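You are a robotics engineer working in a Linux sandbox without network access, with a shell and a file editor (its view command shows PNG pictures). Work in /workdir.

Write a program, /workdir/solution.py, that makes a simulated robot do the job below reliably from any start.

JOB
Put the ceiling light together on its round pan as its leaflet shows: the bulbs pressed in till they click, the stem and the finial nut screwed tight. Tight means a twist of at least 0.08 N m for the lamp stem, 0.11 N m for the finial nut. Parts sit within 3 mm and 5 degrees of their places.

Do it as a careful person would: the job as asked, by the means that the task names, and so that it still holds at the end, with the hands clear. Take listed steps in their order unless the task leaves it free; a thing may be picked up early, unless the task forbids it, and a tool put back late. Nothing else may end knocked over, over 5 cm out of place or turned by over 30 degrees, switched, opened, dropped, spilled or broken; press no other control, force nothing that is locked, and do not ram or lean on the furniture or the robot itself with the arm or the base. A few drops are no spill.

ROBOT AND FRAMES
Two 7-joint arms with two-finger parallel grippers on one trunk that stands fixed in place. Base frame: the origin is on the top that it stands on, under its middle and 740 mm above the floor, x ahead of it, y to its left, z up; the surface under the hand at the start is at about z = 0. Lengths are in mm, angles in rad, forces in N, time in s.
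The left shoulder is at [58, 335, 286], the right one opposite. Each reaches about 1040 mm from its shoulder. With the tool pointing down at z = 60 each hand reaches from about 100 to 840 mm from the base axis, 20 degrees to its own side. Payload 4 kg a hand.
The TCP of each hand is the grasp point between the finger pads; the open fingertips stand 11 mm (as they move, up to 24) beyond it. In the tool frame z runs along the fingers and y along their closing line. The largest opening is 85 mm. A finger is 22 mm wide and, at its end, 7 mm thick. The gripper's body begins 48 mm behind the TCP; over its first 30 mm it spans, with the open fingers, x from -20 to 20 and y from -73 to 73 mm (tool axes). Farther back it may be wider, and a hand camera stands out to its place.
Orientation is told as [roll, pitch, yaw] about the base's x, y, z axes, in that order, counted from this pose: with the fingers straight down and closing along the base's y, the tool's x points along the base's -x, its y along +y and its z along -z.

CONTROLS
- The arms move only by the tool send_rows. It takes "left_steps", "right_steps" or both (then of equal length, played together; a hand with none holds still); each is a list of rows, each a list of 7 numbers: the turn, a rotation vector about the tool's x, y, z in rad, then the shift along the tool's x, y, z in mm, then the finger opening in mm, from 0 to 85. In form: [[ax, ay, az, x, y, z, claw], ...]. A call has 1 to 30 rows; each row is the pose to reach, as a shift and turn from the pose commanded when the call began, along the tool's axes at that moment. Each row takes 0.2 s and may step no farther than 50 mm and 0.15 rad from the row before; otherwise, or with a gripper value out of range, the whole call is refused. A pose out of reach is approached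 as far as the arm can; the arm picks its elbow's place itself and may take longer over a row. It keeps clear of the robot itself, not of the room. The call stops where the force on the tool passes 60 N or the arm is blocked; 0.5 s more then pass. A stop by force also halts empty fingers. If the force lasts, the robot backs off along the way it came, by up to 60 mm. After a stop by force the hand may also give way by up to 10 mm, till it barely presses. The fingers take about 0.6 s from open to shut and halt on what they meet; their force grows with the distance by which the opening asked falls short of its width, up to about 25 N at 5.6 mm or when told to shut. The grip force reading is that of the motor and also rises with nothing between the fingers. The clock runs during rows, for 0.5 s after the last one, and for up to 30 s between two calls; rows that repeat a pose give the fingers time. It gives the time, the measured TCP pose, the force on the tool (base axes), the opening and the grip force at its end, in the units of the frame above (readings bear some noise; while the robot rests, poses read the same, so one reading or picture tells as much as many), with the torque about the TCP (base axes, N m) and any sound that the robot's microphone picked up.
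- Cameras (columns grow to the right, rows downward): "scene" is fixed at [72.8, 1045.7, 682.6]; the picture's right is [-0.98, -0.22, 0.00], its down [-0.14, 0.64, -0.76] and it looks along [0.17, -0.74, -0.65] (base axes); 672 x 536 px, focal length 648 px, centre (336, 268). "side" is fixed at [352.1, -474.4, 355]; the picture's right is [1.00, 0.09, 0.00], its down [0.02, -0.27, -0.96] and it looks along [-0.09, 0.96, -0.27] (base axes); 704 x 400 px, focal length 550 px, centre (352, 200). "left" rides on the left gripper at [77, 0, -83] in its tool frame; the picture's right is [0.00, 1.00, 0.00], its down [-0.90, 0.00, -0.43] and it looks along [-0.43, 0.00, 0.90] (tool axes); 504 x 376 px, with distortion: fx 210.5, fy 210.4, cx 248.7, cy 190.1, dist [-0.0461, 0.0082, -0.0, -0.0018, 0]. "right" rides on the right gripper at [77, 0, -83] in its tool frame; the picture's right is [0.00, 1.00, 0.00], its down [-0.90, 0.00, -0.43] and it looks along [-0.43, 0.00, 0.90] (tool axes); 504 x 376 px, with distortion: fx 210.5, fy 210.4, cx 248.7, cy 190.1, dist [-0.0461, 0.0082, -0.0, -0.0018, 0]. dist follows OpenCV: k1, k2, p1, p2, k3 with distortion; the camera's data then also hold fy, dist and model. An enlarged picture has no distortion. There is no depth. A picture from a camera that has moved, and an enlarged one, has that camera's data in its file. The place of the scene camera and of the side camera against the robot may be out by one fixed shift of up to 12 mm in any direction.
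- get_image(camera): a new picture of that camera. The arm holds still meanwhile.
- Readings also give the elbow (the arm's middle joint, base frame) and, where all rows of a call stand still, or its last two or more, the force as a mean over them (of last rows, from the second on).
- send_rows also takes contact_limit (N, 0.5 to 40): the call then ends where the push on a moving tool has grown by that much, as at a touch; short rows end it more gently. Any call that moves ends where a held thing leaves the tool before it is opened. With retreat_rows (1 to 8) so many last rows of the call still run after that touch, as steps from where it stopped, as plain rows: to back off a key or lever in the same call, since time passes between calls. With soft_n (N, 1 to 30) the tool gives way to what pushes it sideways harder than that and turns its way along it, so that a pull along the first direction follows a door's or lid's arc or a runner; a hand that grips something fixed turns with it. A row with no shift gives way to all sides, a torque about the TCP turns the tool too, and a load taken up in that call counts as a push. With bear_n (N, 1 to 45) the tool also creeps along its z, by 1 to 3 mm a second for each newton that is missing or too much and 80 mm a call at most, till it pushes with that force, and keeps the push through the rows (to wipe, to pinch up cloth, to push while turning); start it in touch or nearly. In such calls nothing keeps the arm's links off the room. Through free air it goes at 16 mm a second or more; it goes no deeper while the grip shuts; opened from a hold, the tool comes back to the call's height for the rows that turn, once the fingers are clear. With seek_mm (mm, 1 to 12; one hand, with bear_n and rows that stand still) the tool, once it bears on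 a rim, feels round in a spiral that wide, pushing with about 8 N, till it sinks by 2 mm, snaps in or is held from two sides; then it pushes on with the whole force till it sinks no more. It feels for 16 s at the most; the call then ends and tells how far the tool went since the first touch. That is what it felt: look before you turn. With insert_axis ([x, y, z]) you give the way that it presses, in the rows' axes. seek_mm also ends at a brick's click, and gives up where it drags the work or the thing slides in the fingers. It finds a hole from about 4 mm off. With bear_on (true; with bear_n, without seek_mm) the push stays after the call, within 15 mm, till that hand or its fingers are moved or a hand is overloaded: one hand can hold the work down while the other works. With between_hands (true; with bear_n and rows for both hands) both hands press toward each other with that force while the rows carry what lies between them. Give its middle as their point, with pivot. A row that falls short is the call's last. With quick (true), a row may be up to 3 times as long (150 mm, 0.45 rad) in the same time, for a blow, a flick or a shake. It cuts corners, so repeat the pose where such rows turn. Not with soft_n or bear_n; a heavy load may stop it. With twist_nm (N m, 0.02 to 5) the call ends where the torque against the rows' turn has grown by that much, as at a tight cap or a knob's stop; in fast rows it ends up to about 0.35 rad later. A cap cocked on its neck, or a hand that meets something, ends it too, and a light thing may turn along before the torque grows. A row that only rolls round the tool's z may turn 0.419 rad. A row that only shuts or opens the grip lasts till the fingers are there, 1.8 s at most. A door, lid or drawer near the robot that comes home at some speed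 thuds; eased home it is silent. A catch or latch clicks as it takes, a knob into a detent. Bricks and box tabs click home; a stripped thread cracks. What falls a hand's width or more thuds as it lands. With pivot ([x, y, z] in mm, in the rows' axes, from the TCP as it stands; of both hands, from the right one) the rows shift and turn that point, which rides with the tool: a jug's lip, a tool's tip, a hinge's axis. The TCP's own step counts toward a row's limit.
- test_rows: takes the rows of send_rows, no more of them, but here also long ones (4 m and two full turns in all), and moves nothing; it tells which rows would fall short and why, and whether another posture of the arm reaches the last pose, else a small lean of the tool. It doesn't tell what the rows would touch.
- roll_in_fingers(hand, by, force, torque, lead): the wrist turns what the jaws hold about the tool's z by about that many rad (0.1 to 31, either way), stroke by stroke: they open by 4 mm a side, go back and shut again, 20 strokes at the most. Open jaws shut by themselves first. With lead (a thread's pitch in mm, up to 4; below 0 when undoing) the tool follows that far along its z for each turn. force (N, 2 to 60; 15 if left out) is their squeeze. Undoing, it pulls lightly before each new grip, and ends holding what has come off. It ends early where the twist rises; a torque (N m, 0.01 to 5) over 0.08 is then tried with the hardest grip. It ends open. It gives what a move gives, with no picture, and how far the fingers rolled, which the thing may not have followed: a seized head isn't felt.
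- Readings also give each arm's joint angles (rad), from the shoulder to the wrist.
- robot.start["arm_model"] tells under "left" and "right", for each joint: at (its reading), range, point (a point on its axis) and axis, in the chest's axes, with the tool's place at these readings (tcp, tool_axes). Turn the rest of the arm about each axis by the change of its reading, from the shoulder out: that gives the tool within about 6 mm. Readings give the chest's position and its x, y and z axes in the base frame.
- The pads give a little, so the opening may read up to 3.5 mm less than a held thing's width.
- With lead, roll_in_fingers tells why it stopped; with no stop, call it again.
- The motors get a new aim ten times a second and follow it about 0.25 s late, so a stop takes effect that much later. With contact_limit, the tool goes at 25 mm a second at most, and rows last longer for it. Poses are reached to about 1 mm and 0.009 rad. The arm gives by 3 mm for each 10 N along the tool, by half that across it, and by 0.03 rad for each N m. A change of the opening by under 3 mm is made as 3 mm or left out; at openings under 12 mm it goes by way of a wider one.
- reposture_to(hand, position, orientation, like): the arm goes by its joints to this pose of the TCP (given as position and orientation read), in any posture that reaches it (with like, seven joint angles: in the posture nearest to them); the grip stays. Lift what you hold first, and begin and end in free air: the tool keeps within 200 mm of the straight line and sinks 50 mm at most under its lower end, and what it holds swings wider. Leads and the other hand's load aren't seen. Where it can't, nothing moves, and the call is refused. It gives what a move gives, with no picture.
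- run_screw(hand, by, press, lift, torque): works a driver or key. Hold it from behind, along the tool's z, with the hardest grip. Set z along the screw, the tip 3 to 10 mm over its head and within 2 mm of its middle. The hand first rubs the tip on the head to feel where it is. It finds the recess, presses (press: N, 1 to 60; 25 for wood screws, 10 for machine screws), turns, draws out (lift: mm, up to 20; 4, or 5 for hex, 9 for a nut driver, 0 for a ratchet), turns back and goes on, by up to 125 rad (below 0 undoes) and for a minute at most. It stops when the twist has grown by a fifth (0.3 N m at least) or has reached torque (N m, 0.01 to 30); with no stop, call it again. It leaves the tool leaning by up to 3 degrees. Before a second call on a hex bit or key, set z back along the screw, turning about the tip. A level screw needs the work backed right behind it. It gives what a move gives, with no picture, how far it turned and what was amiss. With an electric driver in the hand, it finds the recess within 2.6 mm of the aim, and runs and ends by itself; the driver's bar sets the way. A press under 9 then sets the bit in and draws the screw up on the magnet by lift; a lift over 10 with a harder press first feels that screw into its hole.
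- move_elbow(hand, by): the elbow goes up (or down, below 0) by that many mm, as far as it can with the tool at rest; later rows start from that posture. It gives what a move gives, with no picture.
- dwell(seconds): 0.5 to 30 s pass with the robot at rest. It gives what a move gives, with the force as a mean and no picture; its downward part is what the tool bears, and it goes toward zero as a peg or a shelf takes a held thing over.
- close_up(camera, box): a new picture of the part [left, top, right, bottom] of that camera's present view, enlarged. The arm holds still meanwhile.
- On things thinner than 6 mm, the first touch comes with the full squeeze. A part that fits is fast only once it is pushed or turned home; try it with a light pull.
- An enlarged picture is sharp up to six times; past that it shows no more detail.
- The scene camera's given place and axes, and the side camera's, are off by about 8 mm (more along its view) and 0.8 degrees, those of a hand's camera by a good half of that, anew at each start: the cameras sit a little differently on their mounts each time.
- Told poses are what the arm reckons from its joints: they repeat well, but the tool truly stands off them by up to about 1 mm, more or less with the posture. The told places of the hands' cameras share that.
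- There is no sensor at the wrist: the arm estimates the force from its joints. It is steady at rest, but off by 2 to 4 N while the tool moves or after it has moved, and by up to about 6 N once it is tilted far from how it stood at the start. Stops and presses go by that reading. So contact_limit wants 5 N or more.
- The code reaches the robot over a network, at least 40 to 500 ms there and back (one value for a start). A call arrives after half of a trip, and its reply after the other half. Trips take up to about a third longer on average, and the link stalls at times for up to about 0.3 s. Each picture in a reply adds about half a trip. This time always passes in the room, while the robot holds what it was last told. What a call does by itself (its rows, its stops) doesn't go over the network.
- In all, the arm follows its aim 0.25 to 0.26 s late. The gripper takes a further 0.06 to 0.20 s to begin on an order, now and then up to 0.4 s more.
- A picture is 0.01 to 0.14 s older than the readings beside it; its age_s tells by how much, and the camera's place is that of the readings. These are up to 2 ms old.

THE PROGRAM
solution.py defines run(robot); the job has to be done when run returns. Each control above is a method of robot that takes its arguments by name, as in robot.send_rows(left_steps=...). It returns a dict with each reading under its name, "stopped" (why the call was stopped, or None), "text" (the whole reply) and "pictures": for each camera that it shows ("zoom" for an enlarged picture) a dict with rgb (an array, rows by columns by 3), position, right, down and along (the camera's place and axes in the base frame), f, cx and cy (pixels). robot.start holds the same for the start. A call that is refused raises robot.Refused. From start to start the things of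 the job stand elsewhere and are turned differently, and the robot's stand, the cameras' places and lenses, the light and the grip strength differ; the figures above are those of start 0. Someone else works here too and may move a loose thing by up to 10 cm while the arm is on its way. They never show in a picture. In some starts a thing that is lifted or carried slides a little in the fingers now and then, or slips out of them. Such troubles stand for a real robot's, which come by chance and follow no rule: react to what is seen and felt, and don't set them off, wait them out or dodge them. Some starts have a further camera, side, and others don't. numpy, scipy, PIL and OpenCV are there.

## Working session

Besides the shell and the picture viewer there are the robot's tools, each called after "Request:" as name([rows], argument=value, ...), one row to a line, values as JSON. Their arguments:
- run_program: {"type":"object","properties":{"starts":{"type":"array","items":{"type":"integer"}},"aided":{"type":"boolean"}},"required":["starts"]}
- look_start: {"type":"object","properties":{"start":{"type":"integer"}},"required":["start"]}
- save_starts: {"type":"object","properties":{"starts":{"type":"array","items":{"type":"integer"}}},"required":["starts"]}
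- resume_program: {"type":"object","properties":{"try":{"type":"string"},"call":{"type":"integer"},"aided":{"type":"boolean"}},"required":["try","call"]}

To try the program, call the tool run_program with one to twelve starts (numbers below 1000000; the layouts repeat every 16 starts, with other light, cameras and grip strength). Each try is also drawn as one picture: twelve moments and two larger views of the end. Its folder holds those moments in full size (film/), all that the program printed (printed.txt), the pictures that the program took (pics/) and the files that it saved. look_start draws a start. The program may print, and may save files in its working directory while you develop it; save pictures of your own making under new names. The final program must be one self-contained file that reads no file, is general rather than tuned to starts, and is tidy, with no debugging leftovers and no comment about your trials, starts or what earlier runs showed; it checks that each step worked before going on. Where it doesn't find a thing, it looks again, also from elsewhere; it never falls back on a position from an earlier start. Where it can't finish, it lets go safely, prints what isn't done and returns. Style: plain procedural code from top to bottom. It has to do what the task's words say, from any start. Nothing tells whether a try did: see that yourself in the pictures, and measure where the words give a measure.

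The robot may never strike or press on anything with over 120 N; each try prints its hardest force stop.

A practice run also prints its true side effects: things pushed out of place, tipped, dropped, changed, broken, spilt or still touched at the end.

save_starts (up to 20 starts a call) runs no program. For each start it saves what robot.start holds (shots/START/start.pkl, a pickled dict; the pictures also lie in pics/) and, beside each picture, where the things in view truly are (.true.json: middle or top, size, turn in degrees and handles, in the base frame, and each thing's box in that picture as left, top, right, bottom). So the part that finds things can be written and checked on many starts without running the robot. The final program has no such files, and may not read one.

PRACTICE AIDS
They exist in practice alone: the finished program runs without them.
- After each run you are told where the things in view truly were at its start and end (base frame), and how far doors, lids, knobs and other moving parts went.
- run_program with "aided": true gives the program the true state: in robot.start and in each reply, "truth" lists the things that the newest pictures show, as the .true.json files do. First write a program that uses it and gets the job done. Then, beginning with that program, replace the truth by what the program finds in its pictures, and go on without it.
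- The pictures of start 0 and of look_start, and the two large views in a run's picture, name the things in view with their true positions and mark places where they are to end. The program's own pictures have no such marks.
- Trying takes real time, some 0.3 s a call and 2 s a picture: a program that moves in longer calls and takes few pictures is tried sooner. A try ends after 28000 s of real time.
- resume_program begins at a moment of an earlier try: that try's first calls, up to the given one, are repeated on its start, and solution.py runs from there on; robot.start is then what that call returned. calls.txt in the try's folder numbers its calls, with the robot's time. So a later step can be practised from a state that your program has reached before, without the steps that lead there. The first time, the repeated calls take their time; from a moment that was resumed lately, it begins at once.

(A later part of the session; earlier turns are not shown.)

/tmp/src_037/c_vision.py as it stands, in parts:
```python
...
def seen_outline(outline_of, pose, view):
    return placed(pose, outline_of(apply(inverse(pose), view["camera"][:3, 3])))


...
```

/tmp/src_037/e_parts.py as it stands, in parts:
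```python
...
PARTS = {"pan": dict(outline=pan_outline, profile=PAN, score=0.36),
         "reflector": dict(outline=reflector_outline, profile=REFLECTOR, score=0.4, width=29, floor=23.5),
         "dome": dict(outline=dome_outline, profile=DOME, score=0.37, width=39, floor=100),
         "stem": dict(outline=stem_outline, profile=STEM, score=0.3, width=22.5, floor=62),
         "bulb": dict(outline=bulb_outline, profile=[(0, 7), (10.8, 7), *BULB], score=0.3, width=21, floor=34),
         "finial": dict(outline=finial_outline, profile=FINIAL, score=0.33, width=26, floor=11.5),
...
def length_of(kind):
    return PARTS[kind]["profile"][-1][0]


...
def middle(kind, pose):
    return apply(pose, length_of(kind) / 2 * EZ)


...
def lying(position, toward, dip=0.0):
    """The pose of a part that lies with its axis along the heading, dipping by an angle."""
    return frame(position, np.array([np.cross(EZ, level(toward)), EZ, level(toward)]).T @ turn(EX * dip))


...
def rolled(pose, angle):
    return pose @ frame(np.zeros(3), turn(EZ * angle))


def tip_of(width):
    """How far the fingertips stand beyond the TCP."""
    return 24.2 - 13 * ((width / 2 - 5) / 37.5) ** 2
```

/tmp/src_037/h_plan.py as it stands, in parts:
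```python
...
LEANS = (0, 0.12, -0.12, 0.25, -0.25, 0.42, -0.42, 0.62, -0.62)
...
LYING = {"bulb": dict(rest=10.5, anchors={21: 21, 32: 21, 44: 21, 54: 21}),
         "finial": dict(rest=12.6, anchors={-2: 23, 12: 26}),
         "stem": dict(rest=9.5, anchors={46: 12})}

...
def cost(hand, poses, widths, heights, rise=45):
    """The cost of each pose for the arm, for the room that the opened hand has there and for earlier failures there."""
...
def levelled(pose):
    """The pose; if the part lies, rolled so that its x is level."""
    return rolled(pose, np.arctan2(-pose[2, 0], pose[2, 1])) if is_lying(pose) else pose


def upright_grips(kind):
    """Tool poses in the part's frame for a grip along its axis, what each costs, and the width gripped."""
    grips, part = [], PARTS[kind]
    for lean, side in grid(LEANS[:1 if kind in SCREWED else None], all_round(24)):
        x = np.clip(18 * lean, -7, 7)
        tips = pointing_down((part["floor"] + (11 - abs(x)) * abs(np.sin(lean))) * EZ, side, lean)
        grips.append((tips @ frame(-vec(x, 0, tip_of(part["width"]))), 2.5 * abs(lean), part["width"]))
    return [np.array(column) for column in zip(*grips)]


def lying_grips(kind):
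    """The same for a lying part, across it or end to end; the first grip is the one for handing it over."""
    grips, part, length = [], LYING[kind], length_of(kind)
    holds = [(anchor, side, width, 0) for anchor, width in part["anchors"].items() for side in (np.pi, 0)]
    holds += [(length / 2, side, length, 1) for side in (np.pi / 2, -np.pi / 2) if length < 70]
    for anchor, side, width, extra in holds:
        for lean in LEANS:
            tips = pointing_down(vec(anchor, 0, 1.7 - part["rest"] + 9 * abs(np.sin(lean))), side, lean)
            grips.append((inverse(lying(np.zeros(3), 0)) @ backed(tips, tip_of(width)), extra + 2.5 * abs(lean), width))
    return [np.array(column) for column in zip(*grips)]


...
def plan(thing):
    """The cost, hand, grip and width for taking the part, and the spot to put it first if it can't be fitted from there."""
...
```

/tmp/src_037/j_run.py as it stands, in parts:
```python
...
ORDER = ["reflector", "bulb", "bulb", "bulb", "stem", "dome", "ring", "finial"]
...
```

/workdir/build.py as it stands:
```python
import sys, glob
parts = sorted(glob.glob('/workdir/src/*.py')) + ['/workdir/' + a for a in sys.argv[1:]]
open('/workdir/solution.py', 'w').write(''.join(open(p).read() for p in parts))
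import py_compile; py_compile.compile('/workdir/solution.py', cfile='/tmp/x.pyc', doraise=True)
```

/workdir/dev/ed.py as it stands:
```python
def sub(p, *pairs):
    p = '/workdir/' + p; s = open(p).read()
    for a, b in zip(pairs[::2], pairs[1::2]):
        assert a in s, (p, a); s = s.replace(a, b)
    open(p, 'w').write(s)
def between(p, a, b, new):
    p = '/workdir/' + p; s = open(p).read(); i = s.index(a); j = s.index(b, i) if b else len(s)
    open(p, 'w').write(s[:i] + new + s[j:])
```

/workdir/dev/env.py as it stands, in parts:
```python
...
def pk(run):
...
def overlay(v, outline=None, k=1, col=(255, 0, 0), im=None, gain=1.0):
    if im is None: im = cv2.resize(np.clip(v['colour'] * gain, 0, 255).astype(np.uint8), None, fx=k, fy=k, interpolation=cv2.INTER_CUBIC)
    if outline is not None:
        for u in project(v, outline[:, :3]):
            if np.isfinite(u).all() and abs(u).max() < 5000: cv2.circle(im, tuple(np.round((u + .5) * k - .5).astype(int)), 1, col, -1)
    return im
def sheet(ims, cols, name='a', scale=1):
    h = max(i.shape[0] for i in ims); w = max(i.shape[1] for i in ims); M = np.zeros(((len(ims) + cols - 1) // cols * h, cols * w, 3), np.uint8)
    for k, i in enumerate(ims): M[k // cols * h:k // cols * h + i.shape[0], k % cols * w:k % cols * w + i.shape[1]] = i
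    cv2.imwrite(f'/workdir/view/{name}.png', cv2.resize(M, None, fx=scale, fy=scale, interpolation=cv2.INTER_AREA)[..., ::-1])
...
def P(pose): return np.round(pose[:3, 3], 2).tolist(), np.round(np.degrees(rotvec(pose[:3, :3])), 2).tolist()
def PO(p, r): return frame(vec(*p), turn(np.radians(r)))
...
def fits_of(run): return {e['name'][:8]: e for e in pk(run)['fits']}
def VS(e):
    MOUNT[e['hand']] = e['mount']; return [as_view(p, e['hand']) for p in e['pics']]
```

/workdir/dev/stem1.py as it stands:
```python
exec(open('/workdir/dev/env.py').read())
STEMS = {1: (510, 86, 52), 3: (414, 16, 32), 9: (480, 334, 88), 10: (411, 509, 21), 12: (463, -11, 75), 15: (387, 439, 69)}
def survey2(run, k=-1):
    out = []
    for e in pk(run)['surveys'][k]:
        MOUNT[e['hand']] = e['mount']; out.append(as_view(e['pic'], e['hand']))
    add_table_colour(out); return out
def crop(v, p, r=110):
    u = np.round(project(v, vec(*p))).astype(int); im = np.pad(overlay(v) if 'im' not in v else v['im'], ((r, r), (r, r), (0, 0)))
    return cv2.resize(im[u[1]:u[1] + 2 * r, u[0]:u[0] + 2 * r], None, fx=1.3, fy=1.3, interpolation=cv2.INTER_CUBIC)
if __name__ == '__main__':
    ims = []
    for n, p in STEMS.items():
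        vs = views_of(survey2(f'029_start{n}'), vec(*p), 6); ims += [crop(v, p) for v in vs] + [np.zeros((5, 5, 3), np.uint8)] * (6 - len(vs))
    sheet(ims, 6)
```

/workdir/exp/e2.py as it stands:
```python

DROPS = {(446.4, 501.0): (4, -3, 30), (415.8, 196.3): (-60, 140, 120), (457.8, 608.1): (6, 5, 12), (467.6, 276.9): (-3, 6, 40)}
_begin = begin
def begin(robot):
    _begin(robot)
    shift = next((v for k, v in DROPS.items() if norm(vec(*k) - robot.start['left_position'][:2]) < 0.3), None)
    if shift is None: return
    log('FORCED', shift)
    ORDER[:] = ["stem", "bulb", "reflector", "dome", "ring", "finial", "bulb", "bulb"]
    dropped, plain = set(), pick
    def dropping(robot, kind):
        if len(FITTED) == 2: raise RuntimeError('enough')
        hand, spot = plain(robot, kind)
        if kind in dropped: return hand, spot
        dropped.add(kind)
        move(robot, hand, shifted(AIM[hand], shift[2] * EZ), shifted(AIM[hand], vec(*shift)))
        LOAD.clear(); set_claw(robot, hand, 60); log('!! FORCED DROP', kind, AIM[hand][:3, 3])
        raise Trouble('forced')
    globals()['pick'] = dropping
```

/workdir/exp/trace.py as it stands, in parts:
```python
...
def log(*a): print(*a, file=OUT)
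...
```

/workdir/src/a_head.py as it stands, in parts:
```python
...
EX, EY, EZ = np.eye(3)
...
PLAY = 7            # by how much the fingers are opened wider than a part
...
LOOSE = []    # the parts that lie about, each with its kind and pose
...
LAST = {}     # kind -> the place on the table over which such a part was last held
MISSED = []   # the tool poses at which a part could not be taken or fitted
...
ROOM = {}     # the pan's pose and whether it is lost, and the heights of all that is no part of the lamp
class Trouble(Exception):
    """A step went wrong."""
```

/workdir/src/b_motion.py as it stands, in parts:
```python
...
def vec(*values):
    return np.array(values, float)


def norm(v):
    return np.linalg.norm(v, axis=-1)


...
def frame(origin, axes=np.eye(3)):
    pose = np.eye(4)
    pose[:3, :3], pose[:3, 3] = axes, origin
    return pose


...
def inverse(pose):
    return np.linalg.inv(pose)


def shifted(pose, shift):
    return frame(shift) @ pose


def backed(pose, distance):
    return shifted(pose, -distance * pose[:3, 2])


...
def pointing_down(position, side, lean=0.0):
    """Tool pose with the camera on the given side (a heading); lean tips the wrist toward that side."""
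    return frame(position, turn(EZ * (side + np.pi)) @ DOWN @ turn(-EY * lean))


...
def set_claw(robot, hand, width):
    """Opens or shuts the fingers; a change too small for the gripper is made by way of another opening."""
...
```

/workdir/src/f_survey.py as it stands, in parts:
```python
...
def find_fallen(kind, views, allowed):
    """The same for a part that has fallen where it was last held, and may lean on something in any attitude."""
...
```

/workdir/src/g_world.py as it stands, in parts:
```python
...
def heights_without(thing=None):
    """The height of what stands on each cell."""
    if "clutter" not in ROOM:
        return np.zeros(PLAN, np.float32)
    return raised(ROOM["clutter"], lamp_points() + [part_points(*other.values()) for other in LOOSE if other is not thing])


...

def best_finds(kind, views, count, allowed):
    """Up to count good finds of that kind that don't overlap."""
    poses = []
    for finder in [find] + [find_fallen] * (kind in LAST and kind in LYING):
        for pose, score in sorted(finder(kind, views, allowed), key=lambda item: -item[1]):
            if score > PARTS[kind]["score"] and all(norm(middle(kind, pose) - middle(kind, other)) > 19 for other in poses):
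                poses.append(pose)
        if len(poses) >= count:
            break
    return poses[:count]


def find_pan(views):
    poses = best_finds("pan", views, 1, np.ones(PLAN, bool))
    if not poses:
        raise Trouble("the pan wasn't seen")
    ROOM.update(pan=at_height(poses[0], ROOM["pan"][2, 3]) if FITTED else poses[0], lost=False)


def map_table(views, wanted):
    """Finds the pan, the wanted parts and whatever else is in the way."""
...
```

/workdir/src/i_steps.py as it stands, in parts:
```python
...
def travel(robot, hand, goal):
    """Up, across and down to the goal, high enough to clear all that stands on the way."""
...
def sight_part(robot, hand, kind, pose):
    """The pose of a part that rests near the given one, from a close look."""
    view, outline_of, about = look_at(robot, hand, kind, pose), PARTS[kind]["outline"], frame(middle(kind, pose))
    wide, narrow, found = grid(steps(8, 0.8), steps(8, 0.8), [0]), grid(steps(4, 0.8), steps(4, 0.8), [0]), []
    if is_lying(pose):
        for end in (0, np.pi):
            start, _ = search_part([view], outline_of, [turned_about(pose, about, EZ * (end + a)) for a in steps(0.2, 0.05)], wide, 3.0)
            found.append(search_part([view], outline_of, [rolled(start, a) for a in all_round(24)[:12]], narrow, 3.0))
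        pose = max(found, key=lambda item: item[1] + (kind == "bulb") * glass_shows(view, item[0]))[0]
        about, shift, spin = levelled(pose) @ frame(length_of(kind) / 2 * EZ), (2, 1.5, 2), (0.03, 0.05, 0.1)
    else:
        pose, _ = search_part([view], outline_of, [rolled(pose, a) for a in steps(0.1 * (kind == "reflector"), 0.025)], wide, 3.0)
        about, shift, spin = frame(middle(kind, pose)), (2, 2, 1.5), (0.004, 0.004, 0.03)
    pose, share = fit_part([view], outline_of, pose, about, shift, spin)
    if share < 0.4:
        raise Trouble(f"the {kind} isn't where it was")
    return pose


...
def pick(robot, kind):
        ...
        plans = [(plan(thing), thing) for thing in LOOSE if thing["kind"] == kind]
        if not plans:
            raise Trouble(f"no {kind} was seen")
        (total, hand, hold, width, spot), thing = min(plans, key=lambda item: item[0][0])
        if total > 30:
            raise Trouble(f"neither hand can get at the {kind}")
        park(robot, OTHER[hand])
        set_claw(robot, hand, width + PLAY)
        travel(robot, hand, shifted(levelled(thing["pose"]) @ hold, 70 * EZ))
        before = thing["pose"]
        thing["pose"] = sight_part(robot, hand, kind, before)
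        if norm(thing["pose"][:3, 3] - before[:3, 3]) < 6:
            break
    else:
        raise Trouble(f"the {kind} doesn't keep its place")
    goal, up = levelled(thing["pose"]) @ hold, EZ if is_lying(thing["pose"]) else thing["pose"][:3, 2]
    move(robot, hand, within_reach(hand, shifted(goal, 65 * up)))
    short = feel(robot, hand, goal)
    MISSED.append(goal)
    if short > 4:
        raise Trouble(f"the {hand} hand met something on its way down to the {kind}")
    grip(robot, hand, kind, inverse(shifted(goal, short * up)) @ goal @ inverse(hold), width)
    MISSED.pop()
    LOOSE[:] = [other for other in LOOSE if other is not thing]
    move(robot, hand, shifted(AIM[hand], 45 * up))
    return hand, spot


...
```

View /workdir/view/a.png

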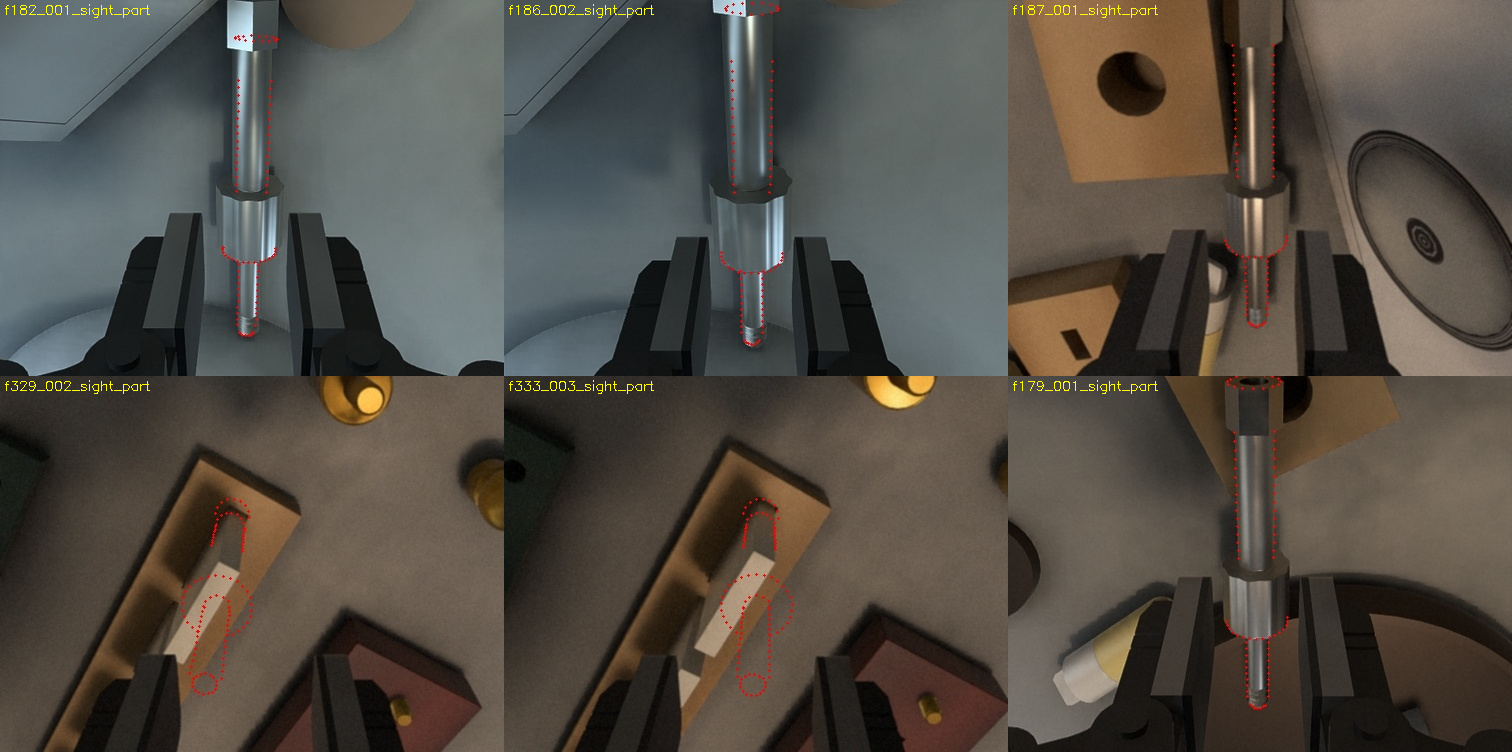

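```bash
cd /workdir && python3 - <<'E'
import glob, re, collections, numpy as np
D = collections.defaultdict(list); Z = collections.defaultdict(list)
for f in glob.glob('runs/0[23][068]_start*/log.txt'):
    if f[5:8] not in ('028', '030', '036', '038'): continue
    kind = None
    for l in open(f):
        m = re.match(r"== pick \['(\w+)", l)
        if m: kind = m[1]
        if l.startswith('== fit_load'): kind = 'chk_' + kind.replace('chk_', '')
        m = re.search(r"sight_part share ([\d.]+) .* moved \[.*, (.*)\]", l)
        if m: D[kind].append(float(m[1])); Z[kind].append(float(m[2]))
for k in D: print(k, len(D[k]), np.sort(D[k])[:9], 'median', np.median(D[k]), 'dz', np.sort(Z[k])[:3], np.sort(Z[k])[-3:])
E
cat > dev/sc.py <<'E'
exec(open('/workdir/dev/stem1.py').read().split("if __name__")[0])
_find = find
def find(kind, *a):
    out = _find(kind, *a); S = []
    for p, s in sorted(out, key=lambda i: -i[1]):
        if all(norm(middle(kind, p) - middle(kind, q)) > 19 for q, _ in S): S.append((p, s))
    if kind in LYING: print(kind, [round(float(s), 2) for p, s in S[:ORDER.count(kind) + 1]], end='  ')
    return out
for run in sys.argv[1:]:
    print(run, end=' '); ROOM.clear(); map_table(survey2(run, 0), ORDER); print(flush=True)
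E
(python3 dev/sc.py 036_start89 036_start142 036_start145 036_start136 038_start180 038_start181 > /tmp/a1.txt 2>&1 &); python3 dev/sc.py 036_start155 036_start106 036_start96 038_start182 038_start183 038_start184 > /tmp/a2.txt 2>&1; sleep 6; cat /tmp/a1.txt /tmp/a2.txt
```

```text
reflector 32 [0.33 0.86 0.91 0.91 0.92 0.93 0.93 0.94 0.94] median 0.96 dz [-2.9 -2.2 -2. ] [0. 0. 0.]
chk_reflector 29 [0.74 0.74 0.75 0.76 0.76 0.76 0.76 0.78 0.79] median 0.81 dz [-0.2  0.   0.1] [0.7 0.8 0.9]
bulb 132 [0.12 0.46 0.74 0.77 0.79 0.8  0.82 0.82 0.83] median 0.93 dz [-4.3 -2.3 -2. ] [2.4 2.4 6.7]
stem 39 [0.33 0.42 0.53 0.64 0.69 0.69 0.7  0.71 0.71] median 0.76 dz [-35.9  -3.1  -2.8] [0.7 4.5 4.8]
dome 28 [0.86 0.86 0.9  0.91 0.91 0.92 0.93 0.93 0.95] median 0.965 dz [-2.1 -1.9 -1.7] [-0.4 -0.4 -0.3]
chk_dome 27 [0.75 0.76 0.76 0.78 0.81 0.81 0.82 0.82 0.82] median 0.86 dz [-2.2 -1.1 -1. ] [-0.1  0.  -0. ]
ring 27 [0.78 0.81 0.82 0.84 0.85 0.85 0.85 0.85 0.85] median 0.87 dz [-1.9 -1.7 -1.5] [-0.1  0.7  0.8]
chk_ring 27 [0.74 0.74 0.75 0.76 0.77 0.77 0.78 0.78 0.78] median 0.81 dz [-1.5 -0.5 -0.4] [0.6 0.6 0.7]
finial 41 [0.67 0.67 0.67 0.7  0.7  0.7  0.71 0.71 0.71] median 0.8 dz [-2.  -1.9 -1. ] [0.6 1.2 1.3]
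036_start89 stem [0.43, 0.16]  bulb [0.53, 0.43, 0.41, 0.23]  finial [0.39]  
036_start142 stem [0.41, 0.23]  bulb [0.61, 0.46, 0.45, 0.3]  finial [0.54]  
036_start145 stem [0.42, 0.23]  bulb [0.6, 0.46, 0.4]  finial [0.58]  
036_start136 stem [0.43, 0.22]  bulb [0.47, 0.47, 0.4, 0.2]  finial [0.62, 0.22]  
038_start180 stem [0.46, 0.12]  bulb [0.49, 0.44, 0.43, 0.3]  finial [0.58, 0.25]  
038_start181 stem [0.44, 0.19]  bulb [0.47, 0.4, 0.4, 0.3]  finial [0.54, 0.24]  
036_start155 stem [0.43, 0.25]  bulb [0.49, 0.43, 0.43, 0.26]  finial [0.55, 0.25]  
036_start106 stem [0.47, 0.18]  bulb [0.49, 0.42, 0.32, 0.28]  finial [0.51]  
036_start96 stem [0.44, 0.18]  bulb [0.49, 0.46, 0.45, 0.27]  finial [0.54]  
038_start182 stem [0.45, 0.18]  bulb [0.48, 0.45, 0.43, 0.24]  finial [0.41]  
038_start183 stem [0.48, 0.28]  bulb [0.47, 0.46, 0.44]  finial [0.59, 0.26]  
038_start184 stem [0.47, 0.19]  bulb [0.54, 0.48, 0.41, 0.17]  finial [0.59, 0.23]  
```

```bash
cd /workdir && python3 - <<'E'
exec(open('/workdir/dev/ed.py').read())
between('src/g_world.py', 'def best_finds', 'def find_pan', '''def distinct(kind, found, least):
    """The poses of the finds that score enough and don't overlap, the best first."""
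    poses = []
    for pose, score in sorted(found, key=lambda item: -item[1]):
        if score > least and all(norm(middle(kind, pose) - middle(kind, other)) > 19 for other in poses):
            poses.append(pose)
    return poses


def best_finds(kind, views, count, allowed):
    """Up to count finds of that kind; if one that has been handled isn't clearly seen, it may have fallen."""
    found, least = find(kind, views, allowed), PARTS[kind]["score"]
    if kind in LYING and kind in LAST and len(distinct(kind, found, least + 0.07)) < count:
        found += find_fallen(kind, views, allowed)
    return distinct(kind, found, least)[:count]


''')
sub('src/h_plan.py', 'anchors={46: 12})', 'anchors={43: 12, 73: 22})')
between('src/h_plan.py', '    for anchor, side, width, extra in holds:', '    return [np.array(column) for column in zip(*grips)]\n\n\ndef seats', '''    for anchor, side, width, extra in holds:
        for lean, roll in [(lean, 0) for lean in LEANS] + [(0, roll) for roll in (0.22, -0.22) if not extra]:
            z = 1.7 - part["rest"] + 9 * abs(np.sin(lean)) + (width / 2 + 10) * abs(roll)
            tips = rolled(np.eye(4), roll) @ inverse(lying(np.zeros(3), 0)) @ pointing_down(vec(anchor, 0, z), side, lean)
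            grips.append((backed(tips, tip_of(width)), extra + 2.5 * abs(lean) + 6 * abs(roll), width))
''')
sub('src/i_steps.py', '''        about, shift, spin = levelled(pose) @ frame(length_of(kind) / 2 * EZ), (2, 1.5, 2), (0.03, 0.05, 0.1)
''', '''        about, depth = levelled(pose) @ frame(length_of(kind) / 2 * EZ), kind != "stem"    # a thin shaft tells no depth
        shift, spin = (2, 1.5 * depth, 2), (0.03 * depth, 0.05, 0.1)
''', '''    if share < 0.4:
        raise Trouble(f"the {kind} isn't where it was")''', '''    if share < 0.5 or abs(middle(kind, pose)[2] - about[2, 3]) > 10:
        raise Trouble(f"the {kind} isn't where it was")''',
'''        travel(robot, hand, shifted(levelled(thing["pose"]) @ hold, 70 * EZ))
        before = thing["pose"]
        thing["pose"] = sight_part(robot, hand, kind, before)
''', '''        before = thing["pose"]
        MISSED.append(levelled(before) @ hold)
        travel(robot, hand, shifted(MISSED[-1], 70 * EZ))
        thing["pose"] = sight_part(robot, hand, kind, before)
        MISSED.pop()
''', '''    if short > 4:
        raise Trouble(f"the {hand} hand met something''', '''    if short > 4:
        set_claw(robot, hand, min(85, width + 2 * PLAY))
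        raise Trouble(f"the {hand} hand met something''')
E
cat > dev/sp.py <<'E'
exec(open('/workdir/dev/stem1.py').read().split("if __name__")[0])
ims = []
for run, name, pose in (('038_start3', 'f182_001', PO([516.3, 130.1, 13.9], [45.3, -100.9, -96.6])), ('038_start3', 'f186_002', PO([516.3, 130.1, 13.9], [45.3, -100.9, -96.6])), ('038_start12', 'f187_001', PO([516.3, -18.5, 10.3], [88.1, -12.3, -12.8])), ('038_start1', 'f179_001', PO([470.9, 74.3, 37.2], [61.5, -92.0, -80.9]))):
    v = VS(fits_of(run)[name])[0]
    look_at = lambda *a: v
    _fp = globals().get('_fp', fit_part)
    def fit_part(*a):
        o = _fp(*a); print('share', round(o[1], 2), end=' '); return o
    try: out = sight_part(None, v['hand'], 'stem', pose); print(middle('stem', out) - middle('stem', pose), out[:3, 2] - pose[:3, 2])
    except Trouble as t: print(t); out = pose
    ims.append(overlay(v, seen_outline(stem_outline, out, v)))
sheet(ims, 4)
S = pk('038_start12')['states'][180]
for k, v in S.items():
    g = globals()[k]
    if isinstance(g, dict): g.clear(); g.update(v)
    else: g[:] = v
for t in LOOSE:
    if t['kind'] == 'stem':
        o = plan(t); print(o[0], o[1], P(levelled(t['pose']) @ o[2]), o[3], None if o[4] is None else P(o[4]))
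        grips, extra, widths = lying_grips('stem')
        print(cost('right', levelled(t['pose']) @ grips, widths, heights_without(t)).reshape(-1, 11).round(1))
E
python3 dev/sp.py
```

```text
share 0.63 [-0.55  0.34  0.02] [0. 0. 0.]
share 0.68 [-0.57  0.26  0.02] [ 0.    0.01 -0.  ]
share 0.66 [-0.8   1.9   0.01] [-0.  0. -0.]
share 0.68 [-0.41  0.92 -0.06] [-0. -0. -0.]
4.068295923852581 right ([495.47, -91.01, 28.97], [-140.97, -106.23, -6.86]) 22 ([180.0, 222.1, 9.5], [90.0, -0.0, -0.0])
[[25.  24.8 24.4 28.  23.8 35.1 23.1 41.3 22.5 25.  39.9]
 [25.1 24.5 25.1 23.9 28.4 23.2 35.6 22.5 41.8 26.2 40. ]
 [14.5 16.9  1.2 21.2  1.2 27.   1.2 33.1 10.5  1.  31.2]
 [14.6  1.3 17.1  1.3 21.6  1.2 27.5 10.3 33.8  2.2 31.3]]
```

View /workdir/view/a.png

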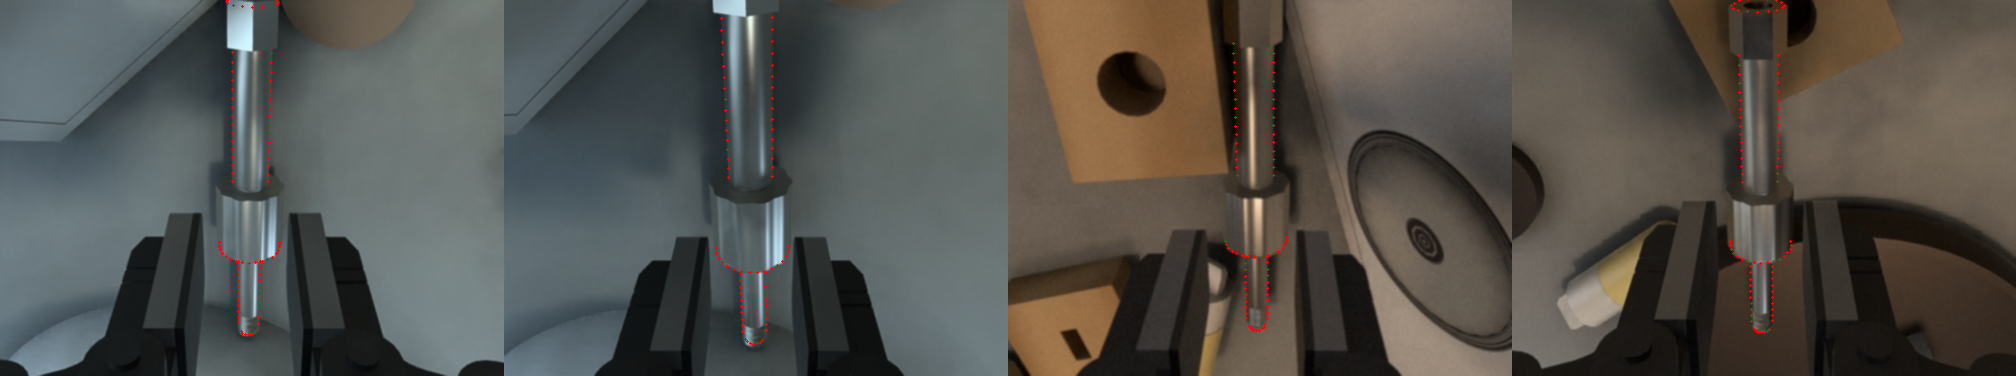

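```bash
cd /workdir && awk "/== pick \['dome'\]/{f=1} /== pick \['ring'\]/{f=0} f" runs/038_start181/log.txt | cut -c1-175 | grep -v "send l.*q7 [-0-9.]*  $\|send r.*q7 [-0-9.]*  $" | head -90; for r in runs/038_start18*; do echo $r $(grep "high " $r/log.txt | awk '{printf "%s%s ", substr($2,1,1), $3}'); done
```

```text
== pick ['dome'] after call 424
   plan dome [258.9, 725.5, 1.1] [-0.0, -0.0, 0.0]: cost 0.00 left width 39 spot None
      fit f428_062_sight_part share 1.00 [257.9, 725.7, -1.0] [0.0, -0.0, 0.0] moved [-0.2, -0.6, -2.1]
   #430 860.1 send{'contact_limit': 6} l [256.5, 725.4, 121.1] [-0.0, 0.0, -2.09] w46.0 F[-0.9, -1.1, 0.0] q3 0.4 q7 0.3  
== fit_load ['left'] after call 432
      fit f436_063_sight_lamp share 0.80 [275.6, 441.8, -0.3] [-0.0, -0.0, -92.3] moved [0.1, 0.0, -0.0]
      fit f437_064_sight_lamp share 0.57 [275.8, 441.6, -0.3] [-0.0, -0.0, -92.4] moved [0.2, -0.2, 0.0]
      fit f440_065_sight_load share 0.97 [274.0, 440.2, 171.1] [-0.1, 0.1, -32.3] moved [-0.8, -0.4, 0.2]
      fit f440_066_sight_load share 0.97 [273.9, 440.2, 171.1] [-0.2, 0.2, -32.3] moved [-0.2, -0.1, 0.2]
      fit f440_067_sight_load share 0.97 [273.9, 440.2, 171.1] [-0.2, 0.2, -32.3] moved [-0.2, -0.1, 0.2]
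      rel [-0.9, 0.0, 122.1] [155.8, 90.0, 0.1]
   #442 877.7 send{'contact_limit': 6} l [276.5, 442.5, 164.7] [-0.0, 0.0, -2.66] w37.2 F[-2.9, -1.1, 4.3] q3 0.2 q7 0.0 stopped in row 5 (left hand): touch 
   #443 878.8 send{'contact_limit': 6} l [276.6, 442.5, 165.0] [-0.0, 0.0, -2.66] w37.2 F[-1.5, -0.2, 0.3] q3 0.2 q7 0.0 stopped in row 2 (left hand): touch 
   high dome 35.2
   #446 882.2 send{'contact_limit': 6} l [277.0, 442.8, 164.6] [-0.0, 0.0, -2.66] w37.2 F[-0.6, 0.0, 0.9] q3 0.2 q7 0.0 stopped in row 5 (left hand): touch 
   #447 883.3 send{'contact_limit': 6} l [277.0, 442.8, 164.6] [-0.0, 0.0, -2.66] w37.2 F[-1.3, 0.1, 1.4] q3 0.2 q7 0.0 stopped in row 2 (left hand): touch 
   high dome 34.8
   #450 888.5 send{'contact_limit': 6} l [274.6, 441.5, 138.0] [0.0, 0.01, -2.66] w37.2 F[0.0, -3.3, -1.2] q3 0.2 q7 0.1 stopped in row 14 (left hand): touch 
   #451 889.7 send{'contact_limit': 6} l [275.0, 441.3, 137.7] [0.0, 0.01, -2.66] w37.2 F[-0.9, -1.9, 0.1] q3 0.2 q7 0.1 stopped in row 3 (left hand): touch 
   high dome 7.9
   #454 894.9 send{'contact_limit': 6} l [276.1, 440.5, 137.3] [-0.0, -0.0, -2.66] w37.2 F[-4.2, -3.7, 0.2] q3 0.2 q7 0.1 stopped in row 14 (left hand): touch 
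   #455 896.0 send{'contact_limit': 6} l [276.1, 440.5, 137.2] [-0.0, -0.0, -2.66] w37.2 F[-3.3, -1.5, 0.9] q3 0.2 q7 0.1 stopped in row 2 (left hand): touch 
   high dome 7.4
   #458 899.6 send{'contact_limit': 6} l [277.4, 444.7, 164.7] [0.0, 0.01, -2.66] w37.2 F[-1.5, -0.4, 0.1] q3 0.2 q7 0.0 stopped in row 6 (left hand): touch 
   #459 900.8 send{'contact_limit': 6} l [277.4, 444.6, 164.7] [0.0, 0.01, -2.66] w37.2 F[-0.8, 0.0, -0.7] q3 0.2 q7 0.0 stopped in row 3 (left hand): touch 
   high dome 34.9
   #462 906.1 send{'contact_limit': 6} l [274.8, 440.0, 137.6] [0.0, 0.0, -2.66] w37.2 F[-0.5, 0.1, -1.2] q3 0.2 q7 0.1 stopped in row 15 (left hand): touch 
   #463 907.2 send{'contact_limit': 6} l [275.1, 440.0, 137.3] [-0.0, 0.0, -2.66] w37.2 F[-0.7, -0.5, -1.0] q3 0.2 q7 0.1 stopped in row 3 (left hand): touch 
   high dome 7.5
   #466 910.8 send{'contact_limit': 6} l [279.2, 441.7, 164.1] [0.0, 0.0, -2.66] w37.2 F[-1.6, 0.6, -2.4] q3 0.2 q7 0.0 stopped in row 6 (left hand): touch 
   #467 911.9 send{'contact_limit': 6} l [279.1, 441.9, 164.1] [0.0, 0.0, -2.66] w37.2 F[-1.2, 1.6, 0.9] q3 0.2 q7 0.0 stopped in row 2 (left hand): touch 
   high dome 34.3
   #470 915.2 send{'contact_limit': 6} l [273.5, 443.6, 164.8] [0.0, 0.0, -2.66] w37.2 F[-1.7, 1.0, 1.6] q3 0.2 q7 0.0 stopped in row 5 (left hand): touch 
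   #471 916.4 send{'contact_limit': 6} l [273.6, 443.7, 164.8] [0.0, 0.0, -2.66] w37.2 F[-2.1, 2.1, 1.5] q3 0.2 q7 0.0 stopped in row 3 (left hand): touch 
   high dome 35.0
   #474 921.6 send{'contact_limit': 6} l [275.8, 439.1, 137.8] [0.0, 0.01, -2.66] w37.2 F[-0.9, 0.9, -0.1] q3 0.2 q7 0.1 stopped in row 14 (left hand): touch 
   #475 922.6 send{'contact_limit': 6} l [275.8, 439.1, 137.8] [0.0, 0.01, -2.66] w37.2 F[-1.3, 1.0, 0.5] q3 0.2 q7 0.1 stopped in row 2 (left hand): touch 
   high dome 8.0
   #478 926.0 send{'contact_limit': 6} l [279.3, 444.6, 164.2] [0.0, -0.0, -2.66] w37.2 F[-0.6, -0.1, 1.2] q3 0.2 q7 0.0 stopped in row 5 (left hand): touch 
   #479 927.1 send{'contact_limit': 6} l [279.3, 444.6, 164.2] [0.0, -0.0, -2.66] w37.2 F[-0.8, 0.1, 2.2] q3 0.2 q7 0.0 stopped in row 3 (left hand): touch 
   high dome 34.4
!! TROUBLE in set_on_lamp: the dome didn't go down into its place
== take_stock [] after call 480
== fit_load ['left'] after call 481
      fit f484_068_sight_lamp share 0.78 [276.3, 441.6, -0.3] [-0.0, -0.0, -92.3] moved [-0.5, 0.1, -0.0]
      fit f485_069_sight_lamp share 0.57 [276.5, 441.4, -0.3] [-0.0, -0.0, -92.4] moved [0.2, -0.3, 0.0]
      fit f488_070_sight_load share 0.37 [285.0, 440.7, 169.6] [2.5, -4.3, -62.0] moved [8.7, -0.5, 0.1]
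      fit f488_071_sight_load share 1.00 [271.4, 441.4, 162.7] [-1.4, 2.8, -62.0] moved [-7.2, 0.2, -0.9]
      fit f488_072_sight_load share 1.00 [270.6, 441.4, 162.5] [-1.5, 3.0, -62.0] moved [3.0, -0.1, 0.8]
      rel [-5.9, 0.0, 128.9] [154.4, 89.2, 4.3]
   #490 942.3 send{'contact_limit': 6} l [273.9, 441.4, 138.0] [0.0, 0.05, 3.1] w37.2 F[-0.9, 0.7, -2.3] q3 0.3 q7 0.7 stopped in row 17 (left hand): touch 
   high dome 1.2
      fit f493_073_sight_lamp share 0.72 [276.1, 441.3, -0.3] [-0.0, -0.0, -93.8] moved [-0.3, 0.9, -0.0]
      fit f494_074_sight_lamp share 0.44 [275.3, 439.9, -0.3] [-0.0, -0.0, -93.8] moved [-0.8, -1.4, 0.0]
      fit f495_075_sight_part share 0.86 [275.7, 441.6, 6.8] [0.0, -0.0, -63.8] moved [-0.4, 0.0, -0.9]
runs/038_start180 r21.9 r0.0 b-0.1 b3.2 b4.0 s0.3 d25.0 d25.0 d25.1 d0.3 r1.2 f1.1
runs/038_start181 r22.3 r22.1 r-0.1 b1.3 b-0.2 b0.4 s-0.3 d35.2 d34.8 d7.9 d7.4 d34.9 d7.5 d34.3 d35.0 d8.0 d34.4 d1.2 r6.0 f1.3
runs/038_start182 r0.1 b1.0 b1.4 b1.5 s-1.1 d0.3 r0.9 f0.4
runs/038_start183 r0.2 b2.1 b0.7 b1.6 s-0.6 d0.6 r1.4 f0.9
runs/038_start184 r0.2 b1.0 b-0.3 b1.7 s-0.8 d-0.3 r0.8 f1.0
runs/038_start185 r0.5 b11.9 b11.7 b11.7 b11.9 b11.9 b11.8 b-0.1 b1.4 b-0.8 s0.0 d-0.1 r1.2 f0.9
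```

```bash
cd /workdir && sed -i 's/^DROPS = {/DROPS = {(456.4, 598.6): (-90, -60, 150), /; s/if len(FITTED) == 2: raise RuntimeError(.enough.)/if len(FITTED) == 1 or CALLS[0] > 420: raise RuntimeError("enough")/' exp/e2.py && cat exp/e2.py | head -14 && python3 build.py exp/trace.py exp/e2.py
```

```text
DROPS = {(456.4, 598.6): (-90, -60, 150), (446.4, 501.0): (4, -3, 30), (415.8, 196.3): (-60, 140, 120), (457.8, 608.1): (6, 5, 12), (467.6, 276.9): (-3, 6, 40)}
_begin = begin
def begin(robot):
    _begin(robot)
    shift = next((v for k, v in DROPS.items() if norm(vec(*k) - robot.start['left_position'][:2]) < 0.3), None)
    if shift is None: return
    log('FORCED', shift)
    ORDER[:] = ["stem", "bulb", "reflector", "dome", "ring", "finial", "bulb", "bulb"]
    dropped, plain = set(), pick
    def dropping(robot, kind):
        if len(FITTED) == 1 or CALLS[0] > 420: raise RuntimeError("enough")
        hand, spot = plain(robot, kind)
        if kind in dropped: return hand, spot
```

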